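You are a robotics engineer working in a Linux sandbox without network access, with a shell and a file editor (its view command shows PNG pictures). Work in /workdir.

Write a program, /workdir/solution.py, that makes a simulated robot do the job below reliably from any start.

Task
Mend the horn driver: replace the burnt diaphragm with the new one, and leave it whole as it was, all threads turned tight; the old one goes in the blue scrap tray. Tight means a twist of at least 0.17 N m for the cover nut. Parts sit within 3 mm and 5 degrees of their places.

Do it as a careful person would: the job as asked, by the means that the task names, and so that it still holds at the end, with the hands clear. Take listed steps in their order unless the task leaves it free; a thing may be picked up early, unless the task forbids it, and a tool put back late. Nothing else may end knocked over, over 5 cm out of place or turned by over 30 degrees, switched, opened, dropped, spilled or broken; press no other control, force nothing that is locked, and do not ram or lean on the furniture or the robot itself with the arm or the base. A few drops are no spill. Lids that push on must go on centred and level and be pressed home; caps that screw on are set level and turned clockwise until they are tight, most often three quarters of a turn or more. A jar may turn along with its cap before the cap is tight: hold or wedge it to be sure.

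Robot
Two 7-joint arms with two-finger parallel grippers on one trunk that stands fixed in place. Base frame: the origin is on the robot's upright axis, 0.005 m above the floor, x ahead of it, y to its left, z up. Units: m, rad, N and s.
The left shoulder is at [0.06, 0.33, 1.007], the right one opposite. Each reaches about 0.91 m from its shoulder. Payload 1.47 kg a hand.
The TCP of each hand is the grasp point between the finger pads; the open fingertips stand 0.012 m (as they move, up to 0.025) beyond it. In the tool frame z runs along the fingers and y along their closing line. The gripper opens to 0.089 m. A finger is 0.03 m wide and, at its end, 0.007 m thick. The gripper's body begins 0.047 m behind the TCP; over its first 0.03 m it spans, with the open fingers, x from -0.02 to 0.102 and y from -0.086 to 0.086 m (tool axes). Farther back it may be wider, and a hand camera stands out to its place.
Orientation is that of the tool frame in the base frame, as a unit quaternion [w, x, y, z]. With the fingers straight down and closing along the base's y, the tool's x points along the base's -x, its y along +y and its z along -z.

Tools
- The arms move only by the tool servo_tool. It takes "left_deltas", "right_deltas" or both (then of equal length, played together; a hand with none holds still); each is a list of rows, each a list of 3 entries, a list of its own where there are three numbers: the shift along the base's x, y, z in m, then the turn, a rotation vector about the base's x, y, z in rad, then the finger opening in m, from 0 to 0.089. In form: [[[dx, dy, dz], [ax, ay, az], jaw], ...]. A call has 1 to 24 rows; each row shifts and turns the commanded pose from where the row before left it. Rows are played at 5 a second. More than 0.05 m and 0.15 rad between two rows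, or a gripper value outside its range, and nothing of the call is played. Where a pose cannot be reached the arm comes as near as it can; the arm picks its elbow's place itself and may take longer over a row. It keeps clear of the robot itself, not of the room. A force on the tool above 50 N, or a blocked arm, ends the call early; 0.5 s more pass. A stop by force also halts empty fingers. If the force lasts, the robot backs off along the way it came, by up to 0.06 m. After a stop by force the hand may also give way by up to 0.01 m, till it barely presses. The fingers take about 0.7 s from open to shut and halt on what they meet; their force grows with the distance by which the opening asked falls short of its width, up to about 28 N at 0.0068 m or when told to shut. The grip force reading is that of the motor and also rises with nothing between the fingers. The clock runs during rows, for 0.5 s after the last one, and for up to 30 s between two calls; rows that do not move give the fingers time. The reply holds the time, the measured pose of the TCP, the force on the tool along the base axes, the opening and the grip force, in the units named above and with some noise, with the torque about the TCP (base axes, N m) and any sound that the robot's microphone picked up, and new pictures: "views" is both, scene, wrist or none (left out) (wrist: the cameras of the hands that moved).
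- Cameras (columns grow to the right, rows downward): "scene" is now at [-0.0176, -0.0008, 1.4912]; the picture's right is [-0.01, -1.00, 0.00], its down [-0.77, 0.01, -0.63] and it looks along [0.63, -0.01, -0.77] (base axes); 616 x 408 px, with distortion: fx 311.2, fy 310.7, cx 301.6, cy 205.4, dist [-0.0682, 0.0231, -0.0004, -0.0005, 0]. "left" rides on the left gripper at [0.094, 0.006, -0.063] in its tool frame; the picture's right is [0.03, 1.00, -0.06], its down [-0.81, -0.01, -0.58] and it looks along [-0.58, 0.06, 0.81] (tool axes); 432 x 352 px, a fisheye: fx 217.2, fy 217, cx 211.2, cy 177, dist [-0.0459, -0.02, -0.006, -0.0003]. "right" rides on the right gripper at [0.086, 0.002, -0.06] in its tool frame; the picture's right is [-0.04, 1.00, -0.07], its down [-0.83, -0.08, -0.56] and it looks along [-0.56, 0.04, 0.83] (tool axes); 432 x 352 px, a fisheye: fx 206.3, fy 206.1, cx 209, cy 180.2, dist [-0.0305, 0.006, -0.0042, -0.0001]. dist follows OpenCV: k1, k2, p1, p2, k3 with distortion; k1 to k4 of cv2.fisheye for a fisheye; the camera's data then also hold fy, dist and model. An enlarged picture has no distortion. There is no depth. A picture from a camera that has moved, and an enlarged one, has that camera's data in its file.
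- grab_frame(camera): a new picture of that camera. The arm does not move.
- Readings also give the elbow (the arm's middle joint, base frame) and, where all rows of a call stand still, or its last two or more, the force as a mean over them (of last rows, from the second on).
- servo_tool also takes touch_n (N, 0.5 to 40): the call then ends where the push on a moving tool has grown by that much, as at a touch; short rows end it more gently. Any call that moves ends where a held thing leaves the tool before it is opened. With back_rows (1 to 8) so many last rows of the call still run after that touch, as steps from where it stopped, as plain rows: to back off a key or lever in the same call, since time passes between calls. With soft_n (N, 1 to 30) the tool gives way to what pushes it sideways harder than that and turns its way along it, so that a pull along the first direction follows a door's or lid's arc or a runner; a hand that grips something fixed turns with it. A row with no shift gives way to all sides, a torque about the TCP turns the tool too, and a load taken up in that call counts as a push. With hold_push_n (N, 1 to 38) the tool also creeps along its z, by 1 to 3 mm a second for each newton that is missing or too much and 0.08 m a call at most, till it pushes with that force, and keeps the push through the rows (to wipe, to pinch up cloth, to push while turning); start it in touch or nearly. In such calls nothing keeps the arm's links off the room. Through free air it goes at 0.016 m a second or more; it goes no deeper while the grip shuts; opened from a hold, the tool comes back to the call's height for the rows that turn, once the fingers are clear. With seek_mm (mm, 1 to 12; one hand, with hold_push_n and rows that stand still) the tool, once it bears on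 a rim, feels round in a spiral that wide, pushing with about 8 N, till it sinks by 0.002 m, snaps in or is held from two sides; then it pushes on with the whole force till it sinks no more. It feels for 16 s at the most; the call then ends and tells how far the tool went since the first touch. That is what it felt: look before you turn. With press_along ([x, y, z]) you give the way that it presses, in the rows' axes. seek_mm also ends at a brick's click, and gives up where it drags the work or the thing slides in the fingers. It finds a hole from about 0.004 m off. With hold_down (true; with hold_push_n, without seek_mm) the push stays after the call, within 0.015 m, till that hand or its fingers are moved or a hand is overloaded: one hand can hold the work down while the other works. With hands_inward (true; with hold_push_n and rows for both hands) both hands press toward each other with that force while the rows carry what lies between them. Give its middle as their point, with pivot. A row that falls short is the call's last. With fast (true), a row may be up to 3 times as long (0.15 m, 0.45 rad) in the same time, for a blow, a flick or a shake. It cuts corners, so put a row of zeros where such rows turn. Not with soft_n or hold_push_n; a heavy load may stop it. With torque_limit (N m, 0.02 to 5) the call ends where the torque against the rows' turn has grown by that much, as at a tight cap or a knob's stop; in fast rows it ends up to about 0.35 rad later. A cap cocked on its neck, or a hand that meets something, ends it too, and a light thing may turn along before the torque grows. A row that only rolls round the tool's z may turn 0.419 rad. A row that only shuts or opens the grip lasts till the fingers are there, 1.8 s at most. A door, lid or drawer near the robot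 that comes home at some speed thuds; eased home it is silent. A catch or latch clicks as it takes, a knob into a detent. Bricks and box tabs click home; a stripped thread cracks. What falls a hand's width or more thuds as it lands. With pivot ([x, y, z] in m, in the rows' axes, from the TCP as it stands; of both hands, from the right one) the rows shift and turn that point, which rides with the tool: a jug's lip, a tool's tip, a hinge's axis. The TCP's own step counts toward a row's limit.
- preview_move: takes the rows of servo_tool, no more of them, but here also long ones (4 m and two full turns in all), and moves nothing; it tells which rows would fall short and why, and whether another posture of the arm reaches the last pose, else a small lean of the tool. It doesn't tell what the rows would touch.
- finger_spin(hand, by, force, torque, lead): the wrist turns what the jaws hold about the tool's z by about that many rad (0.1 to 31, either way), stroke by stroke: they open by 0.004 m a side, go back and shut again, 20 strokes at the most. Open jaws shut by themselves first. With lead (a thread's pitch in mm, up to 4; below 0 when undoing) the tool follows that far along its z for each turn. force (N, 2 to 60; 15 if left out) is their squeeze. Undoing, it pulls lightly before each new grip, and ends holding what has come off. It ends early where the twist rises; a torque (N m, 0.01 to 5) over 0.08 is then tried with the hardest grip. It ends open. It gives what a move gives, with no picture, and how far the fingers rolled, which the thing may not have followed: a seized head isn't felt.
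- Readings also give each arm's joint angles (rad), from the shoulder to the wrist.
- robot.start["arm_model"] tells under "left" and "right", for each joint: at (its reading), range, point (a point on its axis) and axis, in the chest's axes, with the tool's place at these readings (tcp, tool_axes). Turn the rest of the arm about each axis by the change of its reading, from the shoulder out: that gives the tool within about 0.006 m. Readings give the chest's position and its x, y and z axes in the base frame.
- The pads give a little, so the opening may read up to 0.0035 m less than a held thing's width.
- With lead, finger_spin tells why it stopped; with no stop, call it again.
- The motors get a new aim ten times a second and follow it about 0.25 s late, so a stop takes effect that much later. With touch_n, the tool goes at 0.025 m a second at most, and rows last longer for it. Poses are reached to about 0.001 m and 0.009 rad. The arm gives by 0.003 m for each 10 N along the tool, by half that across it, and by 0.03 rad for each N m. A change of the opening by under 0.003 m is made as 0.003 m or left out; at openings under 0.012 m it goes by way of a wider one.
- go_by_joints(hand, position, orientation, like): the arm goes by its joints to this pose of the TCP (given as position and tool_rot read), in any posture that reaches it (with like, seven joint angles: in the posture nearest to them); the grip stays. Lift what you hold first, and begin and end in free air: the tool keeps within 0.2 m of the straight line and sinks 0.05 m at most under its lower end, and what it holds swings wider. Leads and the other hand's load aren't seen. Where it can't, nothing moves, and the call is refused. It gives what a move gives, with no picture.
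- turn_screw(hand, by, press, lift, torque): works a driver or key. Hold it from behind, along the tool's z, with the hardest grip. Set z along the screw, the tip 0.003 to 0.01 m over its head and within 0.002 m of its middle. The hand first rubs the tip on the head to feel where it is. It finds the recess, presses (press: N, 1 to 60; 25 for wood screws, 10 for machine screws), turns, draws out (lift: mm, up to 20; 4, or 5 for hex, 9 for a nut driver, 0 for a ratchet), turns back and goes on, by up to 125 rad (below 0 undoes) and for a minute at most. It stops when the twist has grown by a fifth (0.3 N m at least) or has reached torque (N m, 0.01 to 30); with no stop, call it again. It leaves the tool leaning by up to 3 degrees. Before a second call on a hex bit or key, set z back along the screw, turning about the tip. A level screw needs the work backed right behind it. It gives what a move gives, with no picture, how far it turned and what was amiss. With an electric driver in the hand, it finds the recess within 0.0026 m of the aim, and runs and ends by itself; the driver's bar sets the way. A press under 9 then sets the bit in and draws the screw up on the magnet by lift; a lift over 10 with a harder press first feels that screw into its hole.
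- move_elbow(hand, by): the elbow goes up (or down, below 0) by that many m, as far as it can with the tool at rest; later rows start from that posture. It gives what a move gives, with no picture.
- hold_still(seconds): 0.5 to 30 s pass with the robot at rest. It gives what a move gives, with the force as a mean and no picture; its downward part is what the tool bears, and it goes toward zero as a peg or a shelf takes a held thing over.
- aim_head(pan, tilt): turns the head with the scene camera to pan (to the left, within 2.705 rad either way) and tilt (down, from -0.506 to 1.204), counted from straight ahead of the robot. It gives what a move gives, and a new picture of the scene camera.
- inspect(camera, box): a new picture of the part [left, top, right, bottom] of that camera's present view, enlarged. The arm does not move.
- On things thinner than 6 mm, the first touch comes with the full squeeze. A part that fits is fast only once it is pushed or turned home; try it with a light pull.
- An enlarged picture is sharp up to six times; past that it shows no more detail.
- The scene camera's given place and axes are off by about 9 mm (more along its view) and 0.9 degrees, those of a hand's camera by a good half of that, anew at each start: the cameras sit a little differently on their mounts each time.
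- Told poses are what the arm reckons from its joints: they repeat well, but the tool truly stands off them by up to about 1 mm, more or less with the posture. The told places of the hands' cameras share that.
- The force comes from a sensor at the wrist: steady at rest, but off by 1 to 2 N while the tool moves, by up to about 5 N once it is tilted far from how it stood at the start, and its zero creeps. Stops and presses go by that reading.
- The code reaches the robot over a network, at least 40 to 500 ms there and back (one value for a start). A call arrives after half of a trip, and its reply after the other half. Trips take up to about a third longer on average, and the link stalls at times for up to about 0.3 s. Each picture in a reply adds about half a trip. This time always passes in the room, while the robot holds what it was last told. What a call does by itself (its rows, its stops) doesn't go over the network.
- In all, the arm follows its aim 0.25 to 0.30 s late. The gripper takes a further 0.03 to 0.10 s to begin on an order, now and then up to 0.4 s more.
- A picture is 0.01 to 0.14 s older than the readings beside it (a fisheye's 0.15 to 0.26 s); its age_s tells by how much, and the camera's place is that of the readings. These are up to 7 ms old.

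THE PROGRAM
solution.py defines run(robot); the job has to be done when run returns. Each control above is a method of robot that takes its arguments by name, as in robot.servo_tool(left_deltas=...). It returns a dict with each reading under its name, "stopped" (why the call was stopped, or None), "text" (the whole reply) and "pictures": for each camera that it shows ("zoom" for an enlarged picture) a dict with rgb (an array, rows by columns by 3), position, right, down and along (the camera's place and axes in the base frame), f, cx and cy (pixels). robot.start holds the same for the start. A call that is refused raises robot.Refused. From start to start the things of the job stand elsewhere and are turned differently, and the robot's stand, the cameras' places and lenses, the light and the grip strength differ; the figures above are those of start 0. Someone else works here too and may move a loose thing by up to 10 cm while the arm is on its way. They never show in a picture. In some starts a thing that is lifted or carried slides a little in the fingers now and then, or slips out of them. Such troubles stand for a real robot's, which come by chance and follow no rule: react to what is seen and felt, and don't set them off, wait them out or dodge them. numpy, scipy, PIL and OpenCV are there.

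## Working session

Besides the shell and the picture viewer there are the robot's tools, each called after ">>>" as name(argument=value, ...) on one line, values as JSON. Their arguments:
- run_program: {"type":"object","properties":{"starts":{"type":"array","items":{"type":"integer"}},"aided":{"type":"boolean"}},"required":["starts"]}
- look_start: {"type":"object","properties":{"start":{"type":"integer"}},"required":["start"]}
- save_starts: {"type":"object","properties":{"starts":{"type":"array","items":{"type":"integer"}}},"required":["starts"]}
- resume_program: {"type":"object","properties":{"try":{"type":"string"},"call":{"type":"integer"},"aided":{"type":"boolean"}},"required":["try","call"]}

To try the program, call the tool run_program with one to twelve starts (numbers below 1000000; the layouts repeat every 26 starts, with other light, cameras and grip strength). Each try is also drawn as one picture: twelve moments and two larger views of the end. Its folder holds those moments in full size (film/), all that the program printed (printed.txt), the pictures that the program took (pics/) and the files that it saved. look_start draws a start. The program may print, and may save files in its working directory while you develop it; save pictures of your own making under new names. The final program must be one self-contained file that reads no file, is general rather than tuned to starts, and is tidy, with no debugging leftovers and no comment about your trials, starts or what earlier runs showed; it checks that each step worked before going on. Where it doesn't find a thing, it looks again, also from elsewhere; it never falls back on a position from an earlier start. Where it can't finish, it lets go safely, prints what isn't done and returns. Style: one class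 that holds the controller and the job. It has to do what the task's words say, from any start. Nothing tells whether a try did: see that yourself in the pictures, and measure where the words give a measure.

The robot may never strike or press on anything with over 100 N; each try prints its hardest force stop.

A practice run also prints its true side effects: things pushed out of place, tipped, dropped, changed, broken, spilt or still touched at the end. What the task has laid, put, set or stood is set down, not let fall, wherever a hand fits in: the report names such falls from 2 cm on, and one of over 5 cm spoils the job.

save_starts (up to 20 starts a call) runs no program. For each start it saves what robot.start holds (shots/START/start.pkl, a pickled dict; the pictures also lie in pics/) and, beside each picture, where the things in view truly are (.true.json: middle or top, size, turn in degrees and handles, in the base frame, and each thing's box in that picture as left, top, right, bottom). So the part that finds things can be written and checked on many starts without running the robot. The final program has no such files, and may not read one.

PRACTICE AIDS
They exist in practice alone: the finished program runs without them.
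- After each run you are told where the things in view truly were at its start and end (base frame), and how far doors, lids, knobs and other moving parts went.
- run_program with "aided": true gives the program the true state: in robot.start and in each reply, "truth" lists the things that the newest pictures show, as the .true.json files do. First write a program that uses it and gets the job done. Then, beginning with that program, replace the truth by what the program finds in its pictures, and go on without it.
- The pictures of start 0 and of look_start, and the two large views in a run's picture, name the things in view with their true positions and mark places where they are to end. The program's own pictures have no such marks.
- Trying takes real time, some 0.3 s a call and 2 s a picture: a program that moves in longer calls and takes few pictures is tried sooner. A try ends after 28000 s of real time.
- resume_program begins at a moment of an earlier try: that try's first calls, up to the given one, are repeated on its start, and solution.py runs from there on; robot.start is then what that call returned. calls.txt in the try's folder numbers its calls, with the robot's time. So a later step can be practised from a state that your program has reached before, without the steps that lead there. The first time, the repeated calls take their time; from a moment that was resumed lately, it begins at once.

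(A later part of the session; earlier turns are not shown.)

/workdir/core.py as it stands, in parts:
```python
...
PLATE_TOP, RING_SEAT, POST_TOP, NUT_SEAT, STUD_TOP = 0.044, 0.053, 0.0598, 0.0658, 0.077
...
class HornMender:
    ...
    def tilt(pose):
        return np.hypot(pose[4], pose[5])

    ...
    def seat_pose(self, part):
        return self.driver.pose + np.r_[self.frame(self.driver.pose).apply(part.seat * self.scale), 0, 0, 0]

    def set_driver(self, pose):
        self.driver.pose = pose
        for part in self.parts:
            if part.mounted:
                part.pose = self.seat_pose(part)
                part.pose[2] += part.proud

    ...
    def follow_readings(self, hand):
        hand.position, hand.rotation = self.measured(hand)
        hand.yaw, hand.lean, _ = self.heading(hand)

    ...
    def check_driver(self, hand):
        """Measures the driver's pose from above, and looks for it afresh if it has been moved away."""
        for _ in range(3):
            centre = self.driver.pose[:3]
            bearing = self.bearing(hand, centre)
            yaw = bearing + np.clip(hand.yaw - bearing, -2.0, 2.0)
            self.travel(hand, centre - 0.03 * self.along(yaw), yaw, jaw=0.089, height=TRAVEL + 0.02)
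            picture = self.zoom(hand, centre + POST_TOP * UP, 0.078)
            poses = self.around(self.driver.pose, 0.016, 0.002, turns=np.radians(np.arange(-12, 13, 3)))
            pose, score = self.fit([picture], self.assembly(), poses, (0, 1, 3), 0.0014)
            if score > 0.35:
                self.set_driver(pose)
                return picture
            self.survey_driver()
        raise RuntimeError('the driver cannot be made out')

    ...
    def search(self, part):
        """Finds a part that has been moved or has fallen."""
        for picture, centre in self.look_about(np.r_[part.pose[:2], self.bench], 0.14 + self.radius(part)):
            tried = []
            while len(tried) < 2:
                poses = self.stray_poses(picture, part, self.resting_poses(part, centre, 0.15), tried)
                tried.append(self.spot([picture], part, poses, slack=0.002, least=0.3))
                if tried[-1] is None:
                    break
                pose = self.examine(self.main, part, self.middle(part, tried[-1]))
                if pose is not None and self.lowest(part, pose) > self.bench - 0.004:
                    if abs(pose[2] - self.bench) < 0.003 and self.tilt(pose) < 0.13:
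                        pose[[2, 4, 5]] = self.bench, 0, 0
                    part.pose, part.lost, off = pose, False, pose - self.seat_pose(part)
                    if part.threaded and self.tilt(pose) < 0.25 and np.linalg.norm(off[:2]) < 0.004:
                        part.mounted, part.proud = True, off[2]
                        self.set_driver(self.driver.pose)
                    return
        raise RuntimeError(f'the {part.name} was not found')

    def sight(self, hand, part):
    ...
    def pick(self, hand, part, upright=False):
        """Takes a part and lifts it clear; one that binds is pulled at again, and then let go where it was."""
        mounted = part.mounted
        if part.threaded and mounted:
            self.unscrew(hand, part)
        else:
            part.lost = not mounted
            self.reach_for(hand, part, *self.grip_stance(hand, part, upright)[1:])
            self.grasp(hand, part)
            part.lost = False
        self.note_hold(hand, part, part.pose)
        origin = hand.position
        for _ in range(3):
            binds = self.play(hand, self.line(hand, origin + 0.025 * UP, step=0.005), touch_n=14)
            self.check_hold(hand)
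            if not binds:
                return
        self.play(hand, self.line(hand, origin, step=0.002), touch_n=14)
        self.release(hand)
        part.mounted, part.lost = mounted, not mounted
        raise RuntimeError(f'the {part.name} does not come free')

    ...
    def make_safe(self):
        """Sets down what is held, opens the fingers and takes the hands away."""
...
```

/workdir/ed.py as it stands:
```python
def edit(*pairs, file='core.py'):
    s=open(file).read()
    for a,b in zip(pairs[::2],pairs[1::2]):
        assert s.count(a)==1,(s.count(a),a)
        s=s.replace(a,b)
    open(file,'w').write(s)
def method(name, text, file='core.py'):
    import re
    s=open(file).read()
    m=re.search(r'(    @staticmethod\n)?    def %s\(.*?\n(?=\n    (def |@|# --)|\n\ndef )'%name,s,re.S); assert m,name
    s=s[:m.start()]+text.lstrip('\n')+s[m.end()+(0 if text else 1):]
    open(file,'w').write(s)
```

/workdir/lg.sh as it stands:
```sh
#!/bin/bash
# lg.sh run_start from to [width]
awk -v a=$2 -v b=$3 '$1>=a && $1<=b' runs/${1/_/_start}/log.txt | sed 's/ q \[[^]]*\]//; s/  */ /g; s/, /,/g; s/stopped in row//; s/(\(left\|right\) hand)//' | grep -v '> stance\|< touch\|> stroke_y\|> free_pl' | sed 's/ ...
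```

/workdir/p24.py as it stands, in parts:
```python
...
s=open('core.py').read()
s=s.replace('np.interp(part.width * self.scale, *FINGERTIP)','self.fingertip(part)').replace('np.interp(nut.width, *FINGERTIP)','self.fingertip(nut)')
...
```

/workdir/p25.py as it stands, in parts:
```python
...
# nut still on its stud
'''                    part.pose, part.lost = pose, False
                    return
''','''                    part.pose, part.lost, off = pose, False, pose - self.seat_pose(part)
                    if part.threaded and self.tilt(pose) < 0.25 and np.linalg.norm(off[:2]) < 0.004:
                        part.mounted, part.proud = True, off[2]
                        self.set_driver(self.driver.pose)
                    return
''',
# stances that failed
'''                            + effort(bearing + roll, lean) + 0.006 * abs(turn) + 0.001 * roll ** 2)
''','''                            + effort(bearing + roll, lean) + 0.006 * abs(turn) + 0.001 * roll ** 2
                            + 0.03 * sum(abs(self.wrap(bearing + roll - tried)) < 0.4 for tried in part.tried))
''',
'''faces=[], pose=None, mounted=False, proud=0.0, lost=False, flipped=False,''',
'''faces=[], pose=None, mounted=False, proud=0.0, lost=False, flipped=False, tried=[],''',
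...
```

```bash
cd /workdir && ./lg.sh 042_22 0 62 170 | grep -v "< grip_stance\|> grip_stance" | head -120
```

```text
 0 1754.2 > make_safe
 1 1755.7 . l 3 {} [0.7295,0.0984,0.8057] F [-0.7,0.4,0.4] w 0.0423 0.1 
 2 1757.4 . l 4 {} [0.7292,0.0983,0.8352] F [-0.5,0.7,0.5] w 0.0423 0.1 
 3 1758.7 . l 2 {} [0.7296,0.0987,0.8961] F [-0.2,0.5,0.1] w 0.0423 0.0 
 4 1760.9 . l 6 {} [0.5705,0.1537,1.0071] F [-0.4,0.3,-0.2] w 0.0423 0.0 
 5 1764.5 ===== tighten nut 3
 5 1764.5 > search nut 3
 7 1768.9 . l 6 {} [0.6935,0.1147,0.9978] F [-0.5,0.6,0.4] w 0.0888 0.1 
 8 1768.9 fit#1 search nut 3 (0,1) [ 0.718 0.097 0.7607 -0.5194 -0.47 0.8141] score 0.58 err [-9. -5. 7.7] tilt 90
 8 1768.9 > examine left nut 3 [0.7253 0.1012 0.7669]
 9 1777.7 . l 5 {} [0.7191,0.1029,0.9071] F [-0.5,0.6,0.0] w 0.0888 0.0 
 11 1782.3 . l 16 {} [0.7141,0.0862,0.9079] F [-0.3,0.6,0.2] w 0.0888 0.0 
 12 1782.3 fit#2 examine nut 3 (0,1,2,4,5) [ 0.7224 0.1082 0.7655 -0.5194 1.2323 0.9808] score 0.57 err [-4.6 6.2 12.5] tilt 90
 12 1782.3 < examine [ 0.7224 0.1082 0.7655 -0.5194 1.2323 0.9808]
 12 1782.3 > pick left nut 3
 13 1793.2 . l 13 {} [0.7218,0.1041,0.897] F [-0.3,0.5,0.1] w 0.0327 0.0 
 14 1798.2 . l 5 {'touch_n': 6} [0.7293,0.1017,0.8051] F [-0.4,0.5,0.0] w 0.0327 0.1 
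 15 1799.7 . l 3 {} [0.7293,0.1017,0.8052] F [-0.5,0.5,0.2] w 0.0327 0.1 
 16 1801.2 . l 3 {} [0.7294,0.1004,0.8051] F [-0.5,0.7,0.1] w 0.0327 0.0 
 17 1804.1 . l 10 {'touch_n': 6} [0.7287,0.1005,0.7835] F [-0.6,0.6,0.4] w 0.0327 0.1 
 18 1805.8 . l 3 {} [0.7287,0.1005,0.7836] F [-0.2,0.6,0.4] w 0.0195 28.2 
 19 1807.9 . l 6 {'touch_n': 14} [0.7288,0.1006,0.8086] F [-0.2,0.8,-0.3] w 0.0195 27.5 
 19 1807.9 > put_down left 
 19 1807.9 > lower_onto_bench left nut 3 [0.725 0.105 0.7564]
 20 1811.0 . l 1 {'touch_n': 8} [0.7285,0.1007,0.8133] F [-0.2,0.8,-0.2] w 0.0195 27.8 
 21 1813.7 . l 9 {'touch_n': 8} [0.7218,0.0959,0.8157] F [-0.5,0.7,0.0] w 0.0195 27.9 
 22 1815.3 . l 1 {'touch_n': 4.0} [0.7209,0.0957,0.7975] F [-0.2,0.6,0.0] w 0.0195 28.1 
 22 1815.3 > touch_down left 0.7849
 23 1819.8 . l 20 {'touch_n': 3.0} [0.7211,0.0962,0.7837] F [-0.4,0.5,0.8] w 0.0195 28.0  18 : the force on the tool changed by as muc
 23 1819.8 < lower_onto_bench True
 24 1821.3 . l 2 {} [0.7211,0.0962,0.7837] F [-0.5,0.4,0.8] w 0.0288 0.0 
 25 1823.0 . l 4 {} [0.7212,0.0959,0.8138] F [-0.4,0.5,-0.1] w 0.0288 0.0 
 25 1823.0 > search nut 3
 26 1825.3 . l 3 {} [0.7194,0.0964,0.8959] F [-0.3,0.6,0.1] w 0.0288 0.1 
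 27 1830.0 . l 15 {} [0.6942,0.1163,0.996] F [-0.5,0.4,0.2] w 0.0888 0.0 
 28 1830.0 fit#3 search nut 3 (0,1) [ 0.7116 0.0955 0.7607 4.7183 -0.0983 0.9349] score 0.63 err [-10.4 -2.5 7.7] tilt 90
 28 1830.0 > examine left nut 3 [0.72 0.0964 0.7669]
 29 1838.9 . l 5 {} [0.7176,0.0947,0.9068] F [-0.5,0.4,0.1] w 0.0888 0.0 
 31 1843.5 . l 16 {} [0.7072,0.0814,0.9065] F [-0.6,0.6,0.1] w 0.0888 0.1 
 32 1843.5 fit#4 examine nut 3 (0,1,2,4,5) [ 0.7248 0.1055 0.7667 4.7183 1.4791 -0.5677] score 0.64 err [ 2.8 7.5 13.7] tilt 90
 32 1843.5 < examine [ 0.7248 0.1055 0.7667 4.7183 1.4791 -0.5677]
 32 1843.5 > pick left nut 3
 33 1853.4 . l 6 {} [0.7141,0.0894,0.8961] F [-0.4,0.6,0.2] w 0.0336 0.1 
 34 1858.3 . l 5 {'touch_n': 6} [0.7176,0.0878,0.8079] F [-0.4,0.5,0.4] w 0.0336 0.1 
 35 1859.8 . l 3 {} [0.7176,0.0877,0.808] F [-0.3,0.5,0.4] w 0.0336 0.1 
 36 1862.7 . l 10 {'touch_n': 6} [0.718,0.0877,0.7862] F [-0.5,0.6,0.4] w 0.0336 0.0 
 37 1864.6 . l 3 {} [0.7181,0.0876,0.7863] F [-0.6,0.5,0.5] w 0.0195 27.6 
 38 1866.7 . l 6 {'touch_n': 14} [0.7184,0.0878,0.8116] F [-0.5,0.4,0.0] w 0.0195 28.3 
 38 1866.7 > put_down left 
 38 1866.7 > lower_onto_bench left nut 3 [0.68 0.095 0.7564]
 39 1869.4 . l 2 {'touch_n': 8} [0.7179,0.0875,0.8557] F [-0.1,0.8,-0.4] w 0.0195 28.2 
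 40 1873.9 . l 18 {'touch_n': 8} [0.6653,0.0981,0.8532] F [-0.1,0.8,-0.7] w 0.0195 28.0 
 41 1877.2 . l 2 {'touch_n': 4.0} [0.6652,0.0965,0.7944] F [-0.6,0.4,0.2] w 0.0195 28.1 
 41 1877.2 > touch_down left 0.7827
 42 1880.6 . l 19 {'touch_n': 3.0} [0.6651,0.0968,0.7832] F [-0.2,0.2,0.8] w 0.0195 27.7  13 : the force on the tool changed by as muc
 42 1880.6 < lower_onto_bench True
 43 1882.1 . l 2 {} [0.6651,0.0968,0.7832] F [-0.6,0.4,0.3] w 0.0288 0.0 
 44 1883.9 . l 4 {} [0.6651,0.097,0.8137] F [-0.5,0.3,0.6] w 0.0288 0.0 
 44 1883.9 > search nut 3
 45 1885.3 . l 3 {} [0.6643,0.0972,0.8957] F [-0.2,0.3,0.5] w 0.0288 0.0 
 46 1888.4 . l 10 {} [0.685,0.0934,0.9965] F [-0.3,0.5,0.0] w 0.0888 0.1 
 47 1888.4 fit#5 search nut 3 (0,1) [0.6797 0.0952 0.7564 0.2706 0. 0. ] score 0.92 err [ 0.7 0.2 -0.6] tilt 0
 47 1888.4 > examine left nut 3 [0.6797 0.0952 0.7669]
 48 1897.2 . l 5 {} [0.6948,0.0816,0.9065] F [-0.5,0.4,0.0] w 0.0885 0.0 
 50 1901.8 . l 16 {} [0.6635,0.0844,0.9065] F [-0.3,0.4,0.1] w 0.0888 0.1 
 51 1901.8 fit#6 examine nut 3 (0,1,2,4,5) [ 0.6792 0.0953 0.7576 0.2706 -0.0183 0.0094] score 0.81 err [0.2 0.3 0.6] tilt 0
 51 1901.8 < examine [ 0.6792 0.0953 0.7576 0.2706 -0.0183 0.0094]
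 51 1901.8 > check_driver left
 52 1911.5 . l 8 {} [0.7072,0.2577,0.9164] F [-0.4,0.3,0.0] w 0.0885 0.0 
 53 1911.5 fit#7 check_driver magnet (0,1,3) [ 0.6913 0.2331 0.7564 -0.5258 0. 0. ] score 0.80 err [ 1.3 1.1 -0.6] tilt 0
 53 1911.5 > pick left nut 3
 54 1915.3 . l 7 {} [0.6792,0.0955,0.8962] F [-0.5,0.6,-0.1] w 0.0327 0.1 
 55 1920.2 . l 5 {'touch_n': 6} [0.6794,0.0954,0.8061] F [-0.4,0.5,0.3] w 0.0327 0.2 
 56 1920.2 fit#8 sight nut 3 (0,1) [0.6796 0.0966 0.7564 0.2706 0. 0. ] score 0.73 err [ 0.6 1.6 -0.6] tilt 0
 57 1922.3 . l 3 {} [0.6791,0.0963,0.8061] F [-0.4,0.5,0.3] w 0.0327 0.1 
 58 1925.3 . l 10 {'touch_n': 6} [0.6799,0.0969,0.7848] F [-0.2,0.4,0.4] w 0.0327 0.0 
 59 1926.9 . l 3 {} [0.6799,0.0969,0.7849] F [-0.4,0.5,0.2] w 0.0213 27.5 
 60 1929.0 . l 6 {'touch_n': 14} [0.6791,0.0972,0.8099] F [-0.1,0.4,-0.1] w 0.0213 28.2 
 60 1929.0 > lower_onto_seat left nut 3 0.0113 0.0078
 60 1929.0 < stroke_yaws ((-2.7067926051941447),(2.2932073948058553))
 61 1930.5 . l 3 {} [0.6789,0.0965,0.8952] F [-0.5,0.8,-0.2] w 0.0213 27.4 
 62 1936.3 . l 24 {} [0.6564,0.1728,0.896] F [-0.4,0.2,-0.4] w 0.0207 28.0 
```

```bash
cd /workdir && ./lg.sh 039_15 314 330 150 | head -40; cat core.py dev.py > solution.py && cat >> solution.py <<'EOF'
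RESUME=('039_start15/s0306.pkl','tighten nut 1','''
for h in s.hands: s.follow_readings(h)
s.nuts[0].lost=True; s.nuts[0].pose[:2]=s.main.position[:2]
s.make_safe()
''')
STOP_AFTER='tighten nut 2'
EOF
```

```text
 314 697.9 . l 3 {} [0.6745,0.3954,0.7885] F [-0.1,-0.1,0.4] w 0.0207 28.4 
 315 699.8 . l 6 {'touch_n': 14} [0.6745,0.3956,0.8127] F [0.3,0.1,-0.5] w 0.0207 28.3 
 315 699.8 > lower_onto_seat left nut 1 0.0111 0.0076
 315 699.8 < stroke_yaws ((-2.559172196332461),(2.440827803667539))
 316 701.1 . l 3 {} [0.6746,0.3947,0.8989] F [0.1,0.3,-1.0] w 0.0207 27.6 
 317 702.9 . l 24 {} [0.6726,0.376,0.9] F [0.4,0.4,-0.1] w 0.0 22.6  7 : the held thing left the tool; the comman
 317 702.9 NOTE ['heard: thud']
 317 702.9 SETBACK lower_onto_seat RuntimeError('the nut 1 slipped out of the fingers')
 317 702.9 > make_safe
 318 704.0 . l 2 {} [0.6725,0.3762,0.8996] F [0.1,0.4,0.1] w 0.0099 0.1 
 319 705.5 . l 4 {} [0.673,0.3764,0.9308] F [0.3,0.8,0.1] w 0.0099 0.0 
 319 705.5 > search nut 1
 320 708.3 . l 11 {} [0.6928,0.3773,1.0003] F [0.1,0.0,-0.2] w 0.0888 0.0 
 321 708.3 fit#72 search nut 1 (0,1) [ 0.688 0.3968 0.7642 -3.1406 0.8587 0.3823] score 0.64 err [-3. 7.8 8.2] tilt 90
 321 708.3 > examine left nut 1 [0.6913 0.3893 0.7703]
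 322 718.5 . l 17 {} [0.6829,0.4074,0.9098] F [0.2,0.0,-0.4] w 0.0888 0.1 
 324 722.6 . l 16 {} [0.7115,0.3938,0.9096] F [-0.1,0.2,-0.1] w 0.0888 0.1 
 325 722.6 fit#73 examine nut 1 (0,1,2,4,5) [ 0.6832 0.3869 0.7703 -3.1406 -0.3844 1.5379] score 0.58 err [-7.8 -2.1 14.3] tilt 90
 325 722.6 < examine [ 0.6832 0.3869 0.7703 -3.1406 -0.3844 1.5379]
 325 722.6 < stance ((0.07692162768447784),(0.5067531063310424),(0.5))
 325 722.6 < stance ((4.146410452645154),(0.7685524941301914),(1.0))
 325 722.6 > pick left nut 1
 325 722.6 < stance ((0.07692162768447784),(0.5067531063310424),(0.5))
 326 731.3 . l 7 {} [0.691,0.3888,0.9001] F [0.6,0.5,0.2] w 0.0329 0.0 
 327 736.0 . l 5 {'touch_n': 6} [0.6907,0.3885,0.8115] F [0.7,0.6,0.5] w 0.0329 0.0 
 328 737.2 . l 3 {} [0.6908,0.3885,0.8117] F [0.3,0.7,0.5] w 0.0329 0.1 
 329 739.7 . l 9 {'touch_n': 6} [0.6924,0.3881,0.7945] F [0.9,0.3,0.3] w 0.0329 0.0  9 : the force on the tool changed by as much
 329 739.7 SETBACK pick RuntimeError(" 9 : the force on the tool changed by as much as was asked; the commanded pose now lies on the row's line,as far
 329 739.7 > make_safe
 330 741.0 . l 2 {} [0.6922,0.3881,0.7944] F [0.8,0.6,0.4] w 0.0421 0.0 
```

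>>> resume_program(try="039_start15", call=319, aided=true)

```text
start 15: the program ran to its end; ended at 1004 s after 120 calls; force stops 0; side effects: none; picture: runs/043_start15/film.png
truly, at the start (base frame, m): horn driver magnet middle [0.627, 0.257, 0.798], turned -45.0 degrees; new diaphragm middle [0.792, 0.1, 0.767], turned 81.0 degrees; throat cover middle [0.626, 0.256, 0.832], turned -45.0 degrees; cover nut middle [0.663, 0.293, 0.835], turned -163.0 degrees; cover nut middle [0.577, 0.27, 0.833], turned -45.0 degrees; cover nut middle [0.64, 0.207, 0.834], turned 111.0 degrees; blue scrap tray top [0.738, -0.014, 0.764], turned -66.0 degrees; blue scrap tray middle [0.738, -0.014, 0.771], turned -66.0 degrees; steel dish middle [0.772, 0.462, 0.778], turned -73.0 degrees; spirit bottle cap middle [0.794, 0.584, 0.89], turned -46.0 degrees; green capacitor middle [0.821, 0.007, 0.77], turned -63.0 degrees
truly, at the end (base frame, m): horn driver magnet middle [0.627, 0.257, 0.798], turned -44.0 degrees; throat cover middle [0.626, 0.257, 0.832], turned -44.0 degrees; cover nut middle [0.663, 0.294, 0.833], turned 148.0 degrees; cover nut middle [0.725, 0.384, 0.768], turned 146.0 degrees; cover nut middle [0.634, 0.361, 0.768], turned -71.0 degrees; burnt diaphragm middle [0.736, -0.013, 0.771], turned -102.0 degrees; blue scrap tray top [0.736, -0.013, 0.764], turned -67.0 degrees
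truly, parts that move: supply volts knob turns from -135 (shut) to 135 (open) degrees: -135 at the start, -135 to -135 on the way, -135 at the end; supply power switch turns from -11 (shut) to 11 (open) degrees: -11 at the start, -11 to -11 on the way, -11 at the end; test fan turns from 0 (shut) to 360 (open) degrees: -0 at the start, -0 to -0 on the way, -0 at the end; red iron switch turns from -11 (shut) to 11 (open) degrees: -11 at the start, -11 to -11 on the way, -11 at the end
Not done: tighten nut 2, tighten nut 3, put the driver back in its place, see that the burnt diaphragm is still in the t
```

```bash
cd /workdir && ./lg.sh 043_15 0 100 170 | grep "< examine\|> lower_onto_b\|> pick\|SETB\|NOTE"; ./lg.sh 039_21 98 112 140; cat runs/038_start21/printed.txt; sed -n 100,116p runs/038_start21/calls.txt
```

```text
 11 733.0 < examine [ 0.6829 0.3872 0.77 2.363 -0.3615 1.5309]
 11 733.0 > pick left nut 1
 18 755.5 > lower_onto_bench left nut 1 [0.62 0.425 0.76 ]
 31 789.3 < examine [ 0.6208 0.4246 0.77 3.4081 -1.5116 0.4544]
 31 789.3 > pick left nut 1
 37 810.4 > lower_onto_bench left nut 1 [0.665 0.42 0.76 ]
 50 847.4 < examine [0.6646 0.4191 0.76 2.3631 0.0173 0.0016]
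 52 856.0 > pick left nut 1
 98 235.7 . l 16 {} [0.6179,0.0871,0.8527] F [-2.5,-0.9,-3.3] w 0.0192 28.3 
 99 240.1 . l 16 {} [0.6189,0.0869,0.852] F [-0.3,0.1,-0.5] w 0.0304 0.1 
 100 244.1 . l 16 {} [0.6187,0.0862,0.8557] F [-0.4,-2.6,-1.4] w 0.0206 27.4 
 101 245.3 . l 3 {} [0.6187,0.0866,0.8583] F [-0.1,0.6,-0.7] w 0.0206 28.1 
 102 247.2 . l 6 {'touch_n': 14} [0.6186,0.0871,0.8832] F [0.0,0.4,-0.7] w 0.0206 28.0 
 102 247.2 > put_down left 
 102 247.2 < free_place [0.685 0.17 0.7538]
 102 247.2 < stance ((0.005473402412071267),(2.0888987882326986),(0.0))
 103 248.0 . l 1 {} [0.6178,0.0873,0.8933] F [-0.3,0.4,-0.8] w 0.0206 27.9 
 104 249.7 . l 5 {} [0.685,0.1707,0.8934] F [-0.1,0.2,-0.8] w 0.0206 27.8 
 105 254.3 . l 3 {'touch_n': 4.0} [0.685,0.1706,0.794] F [-0.1,0.2,-0.9] w 0.0206 27.7 
 105 254.3 > touch_down left 0.7821
 106 257.9 . l 19 {'touch_n': 3.0} [0.6854,0.1704,0.7822] F [-0.2,0.2,-0.4] w 0.0206 27.7  15 : the force on the tool changed by as muc
 107 259.1 . l 2 {} [0.6854,0.1704,0.7822] F [-0.3,0.2,-0.5] w 0.0297 0.0 
 108 260.6 . l 4 {} [0.6852,0.17,0.8126] F [-0.2,0.4,-0.6] w 0.0297 0.2 
 109 260.6 fit#32 sight nut 2 (0,1) [ 0.6855 0.1709 0.7538 -0.1088 0. 0. ] score 0.79 err [0.5 0.9 0.8] tilt 0
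 109 260.6 ===== take off nut 3
 109 260.6 > check_driver left
 110 262.0 . l 3 {} [0.6848,0.1701,0.8935] F [-0.1,0.4,-0.7] w 0.0297 0.1 
 111 264.0 . l 7 {} [0.6378,0.0102,0.9132] F [-0.2,0.7,-0.4] w 0.0886 0.1 
 112 264.0 fit#33 check_driver magnet (0,1,3) [ 0.6399 0.0394 0.7538 -0.1043 0. 0. ] score 0.76 err [0.9 0.4 0.8] tilt 0
 112 264.0 < stance ((0.008490110901536773),(0.9429186846477025),0.0)
 112 264.0 < stance ((0.006447072543094152),(0.9429186846477021),0.0)
 112 264.0 > pick left nut 3
 112 264.0 < stroke_yaws ((-3.042653795696891),(1.9573462043031087))
take off nut 2: the nut 2 slipped out of the fingers
take off nut 2: the nut 2 does not come free
take off nut 2: the nut 2 does not come free
take off nut 2: the nut 2 does not come free
take off nut 2: the nut 2 does not come free
take off nut 2: the nut 2 does not come free
take off nut 2: the nut 2 was not found
take off nut 2: the nut 2 was not found
Not done: take off nut 2, take off nut 3, take off cover, take off spacer ring, scrap the burnt diaphragm, fit the new diaphragm, fit the spacer ring, fit the cover, tighten nut 1, tighten nut 2, tighten nut 3, put the driver back in its place, see that the burnt diaphragm is still in the tray
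100 227.9 s servo_tool
101 229.1 s servo_tool
102 233.6 s servo_tool
103 237.8 s servo_tool
104 239.0 s servo_tool
105 240.4 s servo_tool
106 241.9 s servo_tool
107 243.5 s servo_tool
108 244.5 s servo_tool
109 246.0 s servo_tool
110 251.0 s servo_tool
111 251.1 s inspect
112 262.6 s servo_tool
113 262.6 s inspect
114 266.5 s servo_tool
115 266.5 s inspect
116 279.6 s servo_tool
```

```bash
cd /workdir && cat core.py dev.py > solution.py && cat >> solution.py <<'EOF'
RESUME=('039_start21/s0081.pkl','take off nut 2','''
for h in s.hands: s.follow_readings(h)
s.nuts[1].lost=True; s.nuts[1].mounted=False
s.make_safe()
''')
STOP_AFTER='take off nut 3'
EOF
```

```text
(no output)
```

>>> resume_program(try="038_start21", call=109, aided=true)

```text
start 21: the program ran to its end; ended at 285 s after 15 calls; force stops 0; side effects: none; picture: runs/044_start21/film.png
truly, at the start (base frame, m): horn driver magnet middle [0.663, 0.026, 0.791], turned -95.0 degrees; new diaphragm middle [0.554, -0.104, 0.76], turned -155.0 degrees; throat cover middle [0.663, 0.026, 0.825], turned -95.0 degrees; cover nut middle [0.714, 0.021, 0.828], turned 94.0 degrees; cover nut middle [0.642, 0.073, 0.828], turned -147.0 degrees; cover nut middle [0.633, -0.016, 0.826], turned -95.0 degrees; blue scrap tray top [0.646, -0.208, 0.758], turned -101.0 degrees; blue scrap tray middle [0.646, -0.208, 0.765], turned -101.0 degrees; green capacitor middle [0.734, -0.157, 0.764], turned -109.0 degrees
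truly, at the end (base frame, m): horn driver magnet middle [0.637, 0.039, 0.791], turned -93.0 degrees; new diaphragm middle [0.554, -0.104, 0.76], turned -155.0 degrees; throat cover middle [0.637, 0.04, 0.825], turned -92.0 degrees; cover nut middle [0.646, 0.167, 0.761], turned -69.0 degrees; cover nut middle [0.614, 0.085, 0.831], turned -126.0 degrees; cover nut middle [0.61, -0.004, 0.826], turned -91.0 degrees; blue scrap tray top [0.646, -0.208, 0.758], turned -101.0 degrees; black motorbike key middle [0.505, -0.83, 0.757], turned -162.0 degrees
truly, parts that move: supply volts knob turns from -135 (shut) to 135 (open) degrees: -135 at the start, -135 to -135 on the way, -135 at the end; supply power switch turns from -11 (shut) to 11 (open) degrees: -11 at the start, -11 to -11 on the way, -11 at the end
Not done: take off nut 3, take off cover, take off spacer ring, scrap the burnt diaphragm, fit the new diaphragm, fit th
```

```bash
cd /workdir && ./lg.sh 044_21 0 100 170; sed -n 116,135p runs/038_start21/calls.txt | tr '\n' ';'
```

```text
 0 246.0 > make_safe
 1 247.2 . l 2 {} [0.6182,0.0827,0.9162] F [-0.4,0.4,-0.4] w 0.0189 0.0 
 2 248.6 . l 4 {} [0.6186,0.0828,0.9463] F [-0.3,0.3,-0.8] w 0.0189 0.1 
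 3 250.0 . l 3 {} [0.5537,0.1117,1.007] F [-0.1,0.4,-0.2] w 0.0189 0.1 
 4 252.7 ===== take off nut 2
 4 252.7 > search nut 2
 6 256.3 . l 5 {} [0.6379,0.0794,0.9951] F [-0.3,0.6,-0.6] w 0.0889 0.0 
 7 256.3 fit#1 search nut 2 (0,1) [ 0.6481 0.1684 0.7538 -0.1174 0. 0. ] score 0.85 err [2.1 1.4 0.8] tilt 0
 7 256.3 > examine left nut 2 [0.6481 0.1684 0.7639]
 8 268.1 . l 23 {} [0.6364,0.186,0.9051] F [0.0,0.2,-0.3] w 0.0889 0.0 
 10 272.0 . l 16 {} [0.6665,0.1787,0.9051] F [0.1,0.2,-0.4] w 0.0889 0.1 
 11 272.0 fit#2 examine nut 2 (0,1,2,4,5) [ 0.6461 0.1688 0.7537 -0.1174 0.0301 -0.0052] score 0.81 err [0.1 1.8 0.7] tilt 0
 11 272.0 < examine [ 0.6461 0.1688 0.7537 -0.1174 0.0301 -0.0052]
 11 272.0 ===== take off nut 3
 11 272.0 ===== clear the hands
 11 272.0 > make_safe
 12 279.1 . l 2 {} [0.6664,0.1787,0.9051] F [0.1,0.3,-0.3] w 0.0889 0.2 
 13 280.5 . l 4 {} [0.6667,0.1786,0.9356] F [-0.2,0.0,-0.6] w 0.0889 0.1 
 14 282.5 . l 3 {} [0.5844,0.199,1.0076] F [0.0,0.3,-0.6] w 0.0889 0.1 
116 279.6 s servo_tool;117 281.5 s servo_tool;118 282.7 s servo_tool;119 285.1 s servo_tool;120 286.6 s servo_tool;121 288.0 s servo_tool;122 289.6 s servo_tool;123 290.9 s servo_tool;124 292.5 s servo_tool;125 294.6 s servo_tool;126 296.0 s servo_tool;127 297.2 s servo_tool;128 298.6 s servo_tool;129 300.9 s servo_tool;130 300.9 s inspect;131 312.3 s servo_tool;132 312.4 s inspect;133 316.3 s servo_tool;134 316.3 s inspect;135 329.2 s servo_tool;
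```

```bash
cd /workdir && cat core.py dev.py > solution.py && cat >> solution.py <<'EOF'
RESUME=('039_start21/s0081.pkl','take off nut 2','''
for h in s.hands: s.follow_readings(h)
s.nuts[1].lost=True; s.nuts[1].mounted=False; s.nuts[0].pose[:2]=0.646,0.167
s.make_safe()
''')
STOP_AFTER='take off nut 3'
EOF
```

```text
(no output)
```

>>> resume_program(try="038_start21", call=109, aided=true)

```text
start 21: the program ran to its end; ended at 1488 s after 389 calls; force stops 0; side effects: none; picture: runs/045_start21/film.png
truly, at the start (base frame, m): horn driver magnet middle [0.663, 0.026, 0.791], turned -95.0 degrees; new diaphragm middle [0.554, -0.104, 0.76], turned -155.0 degrees; throat cover middle [0.663, 0.026, 0.825], turned -95.0 degrees; cover nut middle [0.714, 0.021, 0.828], turned 94.0 degrees; cover nut middle [0.642, 0.073, 0.828], turned -147.0 degrees; cover nut middle [0.633, -0.016, 0.826], turned -95.0 degrees; blue scrap tray top [0.646, -0.208, 0.758], turned -101.0 degrees; blue scrap tray middle [0.646, -0.208, 0.765], turned -101.0 degrees; green capacitor middle [0.734, -0.157, 0.764], turned -109.0 degrees
truly, at the end (base frame, m): horn driver magnet middle [0.623, 0.052, 0.791], turned -85.0 degrees; new diaphragm middle [0.554, -0.104, 0.76], turned -155.0 degrees; throat cover middle [0.622, 0.052, 0.825], turned -85.0 degrees; cover nut middle [0.646, 0.167, 0.761], turned -69.0 degrees; cover nut middle [0.594, 0.094, 0.831], turned -141.0 degrees; cover nut middle [0.601, 0.006, 0.826], turned -84.0 degrees; blue scrap tray top [0.646, -0.208, 0.758], turned -101.0 degrees; black motorbike key middle [0.505, -0.83, 0.757], turned -162.0 degrees
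truly, parts that move: supply volts knob turns from -135 (shut) to 135 (open) degrees: -135 at the start, -135 to -135 on the way, -135 at the end; supply power switch turns from -11 (shut) to 11 (open) degrees: -11 at the start, -11 to -11 on the way, -11 at the end
24 303.7 pick ('the nut 2 does not come free')
47 359.1 pick ('the nut 2 does not come free')
70 412.7 pick ('the nut 2 does not come free')
111 534.5 pick ('the nut 2 does not come free')
179 765.5 search ('the nut 2 was not found')
248 1007.6 search ('the nut 2 was not found')
316 1237.0 search ('the nut 2 was not found')
385 1472.9 search ('the nut 2 was not found')
Not done: take off nut 2, take off nut 3, take off cover, take off spacer ring, scrap the burnt diaphragm, fit the new d
```

```bash
cd /workdir && ./lg.sh 045_21 0 26 170;  ./lg.sh 045_21 26 135 170 | grep "fit#"
```

```text
 0 246.0 > make_safe
 1 247.2 . l 2 {} [0.6182,0.0827,0.9162] F [-0.4,0.4,-0.4] w 0.0189 0.0 
 2 248.6 . l 4 {} [0.6186,0.0828,0.9463] F [-0.3,0.3,-0.8] w 0.0189 0.1 
 3 250.0 . l 3 {} [0.5537,0.1117,1.007] F [-0.1,0.4,-0.2] w 0.0189 0.1 
 4 252.7 ===== take off nut 2
 4 252.7 > search nut 2
 6 256.3 . l 5 {} [0.6379,0.0794,0.9951] F [-0.3,0.6,-0.6] w 0.0889 0.0 
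 7 256.3 fit#1 search nut 2 (0,1) [ 0.6131 0.0874 0.8184 -0.1174 0. 0. ] score 0.88 err [-0.9 2.4 -4.6] tilt 0
 7 256.3 > examine left nut 2 [0.6131 0.0874 0.8286]
 8 267.9 . l 22 {} [0.6033,0.1063,0.9051] F [0.1,0.5,-0.3] w 0.0889 0.0 
 10 271.8 . l 16 {} [0.6324,0.0952,0.905] F [0.1,0.2,-0.3] w 0.0889 0.1 
 11 271.8 fit#2 examine nut 2 (0,1,2,4,5) [ 0.6144 0.0857 0.823 -0.1174 0.0194 0.007 ] score 0.79 err [0.4 0.7 0. ] tilt 0
 11 271.8 < examine [ 0.6144 0.0857 0.823 -0.1174 0.0194 0.007 ]
 11 271.8 > grip_stance left nut 2
 11 271.8 < grip_stance ((0.0004926859759501732),(0.2865954614143157),(0.0))
 11 271.8 > grip_stance right nut 2
 11 271.8 < grip_stance ((0.0048889141388783666),(-1.5679704865623907),(0.0))
 11 271.8 > pick left nut 2
 11 271.8 > grip_stance left nut 2 False
 11 271.8 < grip_stance ((0.0004926859759501732),(0.2865954614143157),(0.0))
 12 284.8 . l 3 {} [0.6144,0.0876,0.8952] F [0.1,0.3,-0.6] w 0.0329 0.0 
 13 286.7 . l 3 {'touch_n': 6} [0.6149,0.0876,0.8729] F [0.0,0.4,-0.4] w 0.0329 0.1 
 14 287.9 . l 3 {} [0.615,0.0875,0.8731] F [-0.1,0.3,-0.4] w 0.0329 0.0 
 15 289.1 . l 3 {} [0.6142,0.0861,0.8723] F [0.0,0.5,-0.7] w 0.0329 0.1 
 16 290.3 . l 3 {} [0.6141,0.0852,0.8722] F [0.1,0.4,-0.7] w 0.0329 0.2 
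 17 292.8 . l 9 {'touch_n': 6} [0.6145,0.0856,0.8519] F [0.3,0.5,-0.5] w 0.0329 0.2 
 18 294.4 . l 3 {} [0.6146,0.0854,0.8519] F [0.9,-0.6,-0.4] w 0.0206 27.6 
 19 295.9 . l 6 {'touch_n': 14} [0.6118,0.0853,0.8556] F [-8.2,2.4,5.8] w 0.0192 27.8  5 : the force on the tool changed by as much
 20 297.4 . l 5 {'touch_n': 14} [0.6123,0.0859,0.8587] F [-5.5,1.7,1.6] w 0.0192 28.6  5 : the force on the tool changed by as much
 21 298.9 . l 4 {'touch_n': 14} [0.6142,0.0866,0.8607] F [-5.4,2.1,-3.0] w 0.0192 27.9  4 : the force on the tool changed by as much
 22 300.6 . l 5 {'touch_n': 14} [0.6144,0.0867,0.8603] F [-4.4,1.7,-5.6] w 0.0192 27.7  5 : the force on the tool changed by as much
 23 302.3 . l 2 {} [0.6146,0.0866,0.8608] F [-0.1,0.4,-0.6] w 0.0283 0.1 
 24 303.7 . l 4 {} [0.6142,0.086,0.89] F [0.3,0.3,-0.7] w 0.0283 0.0 
 24 303.7 SETBACK pick RuntimeError('the nut 2 does not come free')
 24 303.7 > make_safe
 25 304.9 . l 2 {} [0.6142,0.086,0.8902] F [0.1,0.3,-0.5] w 0.0374 0.1 
 26 306.3 . l 4 {} [0.6142,0.0855,0.9199] F [-0.1,0.3,-0.8] w 0.0374 0.0 
 31 313.5 fit#3 search nut 2 (0,1) [ 0.6133 0.0888 0.8184 -0.1151 0. 0. ] score 0.88 err [-0.7 1.8 -4.6] tilt 0
 35 329.1 fit#4 examine nut 2 (0,1,2,4,5) [ 0.6144 0.0874 0.8229 -0.1151 0.0184 0.0072] score 0.78 err [ 0.4 0.4 -0.1] tilt 0
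 54 369.1 fit#5 search nut 2 (0,1) [ 0.6055 0.0909 0.8184 -0.1153 0. 0. ] score 0.88 err [-0.5 1.9 -4.6] tilt 0
 58 384.1 fit#6 examine nut 2 (0,1,2,4,5) [ 0.6065 0.0896 0.8234 -0.1153 0.0204 0.0107] score 0.58 err [0.5 0.6 0.4] tilt 0
 77 423.8 fit#7 search nut 2 (0,1) [ 0.5624 0.1003 0.7579 -0.1174 -0.629 0.6986] score 0.57 err [-36.6 9.3 -65.1] tilt 0
 81 438.9 fit#8 examine nut 2 (0,1,2,4,5) [ 0.576 0.0866 0.7735 -0.1174 0.6434 0.7037] score 0.29 err [-23. -4.4 -49.5] tilt 0
 81 438.9 fit#9 search nut 2 (0,1) [ 0.579 -0.0119 0.7639 -0.1174 -1.5365 -0.3266] score 0.27 err [-25. -13.9 -54.1] tilt 0
 85 454.3 fit#10 search nut 2 (0,1) [ 0.6802 0.1006 0.7579 -0.1174 -0.0983 -0.9349] score 0.73 err [ 34.2 -66.4 4.9] tilt 0
 90 468.9 fit#11 search nut 2 (0,1) [ 0.6533 0.0994 0.7538 -0.1174 0. 0. ] score 0.40 err [ 54.3 8.4 -69.2] tilt 0
 96 491.4 fit#12 search nut 2 (0,1) [ 0.5903 0.0972 0.8226 -0.1174 0.2905 0.894 ] score 0.56 err [-8.7 6.2 -0.4] tilt 0
 100 506.7 fit#13 examine nut 2 (0,1,2,4,5) [ 0.5996 0.0916 0.823 -0.1174 0.0045 0.0244] score 0.71 err [ 0.6 0.6 -0. ] tilt 0
 118 543.8 fit#14 search nut 2 (0,1) [ 0.5658 0.1112 0.7538 -0.1175 0. 0. ] score 0.55 err [-28.2 17.2 -69.2] tilt 0
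 122 559.0 fit#15 examine nut 2 (0,1,2,4,5) [ 0.5716 0.0934 0.7757 -0.1175 0.6523 0.6943] score 0.27 err [-22.4 -0.6 -47.3] tilt 0
 122 559.0 fit#16 search nut 2 (0,1) [ 0.5876 0.006 0.8226 -0.1175 -0.0983 0.9349] score 0.64 err [-13.4 0. 4.6] tilt 0
 126 577.9 fit#17 examine nut 2 (0,1,2,4,5) [ 0.6033 0.0051 0.8076 -0.1175 -0.0623 -0.0594] score 0.32 err [ 2.3 -0.9 -10.4] tilt 0
 130 590.0 fit#18 search nut 2 (0,1) [ 0.6747 0.1042 0.7579 -0.1175 -0.0983 -0.9349] score 0.75 err [ 28.7 -62.8 4.9] tilt 0
 135 605.5 fit#19 search nut 2 (0,1) [ 0.5852 0.0058 0.8184 -0.1175 0. 0. ] score 0.45 err [-15.8 -0.2 0.4] tilt 0
```

```bash
cd /workdir && cat > p26.py <<'EOF'
from ed import *
edit('''                    part.pose, part.lost, off = pose, False, pose - self.seat_pose(part)
                    if part.threaded and self.tilt(pose) < 0.25 and np.linalg.norm(off[:2]) < 0.004:
                        part.mounted, part.proud = True, off[2]
                        self.set_driver(self.driver.pose)
                    return
        raise RuntimeError(f'the {part.name} was not found')
''','''                    part.pose, part.lost = pose, False
                    if part.threaded and pose[2] > self.bench + PLATE_TOP:
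                        self.check_stud(part)
                    return
        raise RuntimeError(f'the {part.name} was not found')

    def check_stud(self, nut):
        """Notes whether a nut that was found on the driver still sits on its stud."""
        self.check_driver(self.main)
        off = nut.pose - self.seat_pose(nut)
        if self.tilt(nut.pose) < 0.25 and np.linalg.norm(off[:2]) < 0.004:
            nut.mounted, nut.proud = True, off[2]
            self.set_driver(self.driver.pose)
''',
'''        for _ in range(3):
            binds =''','''        for _ in range(1 if part.threaded else 3):
            binds =''',
'''"""Takes a part and lifts it clear; one that binds is pulled at again, and then let go where it was."""''',
'''"""Takes a part and lifts it clear; one that keeps binding is let go where it was."""''')
EOF
python3 p26.py; cat core.py dev.py > solution.py && cat >> solution.py <<'EOF'
RESUME=('039_start21/s0081.pkl','take off nut 2','''
for h in s.hands: s.follow_readings(h)
s.nuts[1].lost=True; s.nuts[1].mounted=False; s.nuts[0].pose[:2]=0.646,0.167
s.make_safe()
''')
STOP_AFTER='take off nut 3'
EOF
```

```text
(no output)
```

>>> resume_program(try="038_start21", call=109, aided=true)

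```text
start 21: the program ran to its end; ended at 347 s after 42 calls; force stops 0; side effects: none; picture: runs/046_start21/film.png
truly, at the start (base frame, m): horn driver magnet middle [0.663, 0.026, 0.791], turned -95.0 degrees; new diaphragm middle [0.554, -0.104, 0.76], turned -155.0 degrees; throat cover middle [0.663, 0.026, 0.825], turned -95.0 degrees; cover nut middle [0.714, 0.021, 0.828], turned 94.0 degrees; cover nut middle [0.642, 0.073, 0.828], turned -147.0 degrees; cover nut middle [0.633, -0.016, 0.826], turned -95.0 degrees; blue scrap tray top [0.646, -0.208, 0.758], turned -101.0 degrees; blue scrap tray middle [0.646, -0.208, 0.765], turned -101.0 degrees; green capacitor middle [0.734, -0.157, 0.764], turned -109.0 degrees
truly, at the end (base frame, m): horn driver magnet middle [0.637, 0.039, 0.791], turned -93.0 degrees; new diaphragm middle [0.554, -0.104, 0.76], turned -155.0 degrees; throat cover middle [0.637, 0.04, 0.825], turned -92.0 degrees; cover nut middle [0.646, 0.167, 0.761], turned -69.0 degrees; cover nut middle [0.604, 0.14, 0.761], turned 8.0 degrees; cover nut middle [0.61, -0.004, 0.826], turned -91.0 degrees; blue scrap tray top [0.646, -0.208, 0.758], turned -101.0 degrees; black motorbike key middle [0.505, -0.83, 0.757], turned -162.0 degrees
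truly, parts that move: supply volts knob turns from -135 (shut) to 135 (open) degrees: -135 at the start, -135 to -135 on the way, -135 at the end; supply power switch turns from -11 (shut) to 11 (open) degrees: -11 at the start, -11 to -11 on the way, -11 at the end
Not done: take off nut 3, take off cover, take off spacer ring, scrap the burnt diaphragm, fit the new diaphragm, fit th
```

```bash
cd /workdir && cp core.py core_bak47.py; cat core.py dev.py > solution.py
```

```text
(no output)
```

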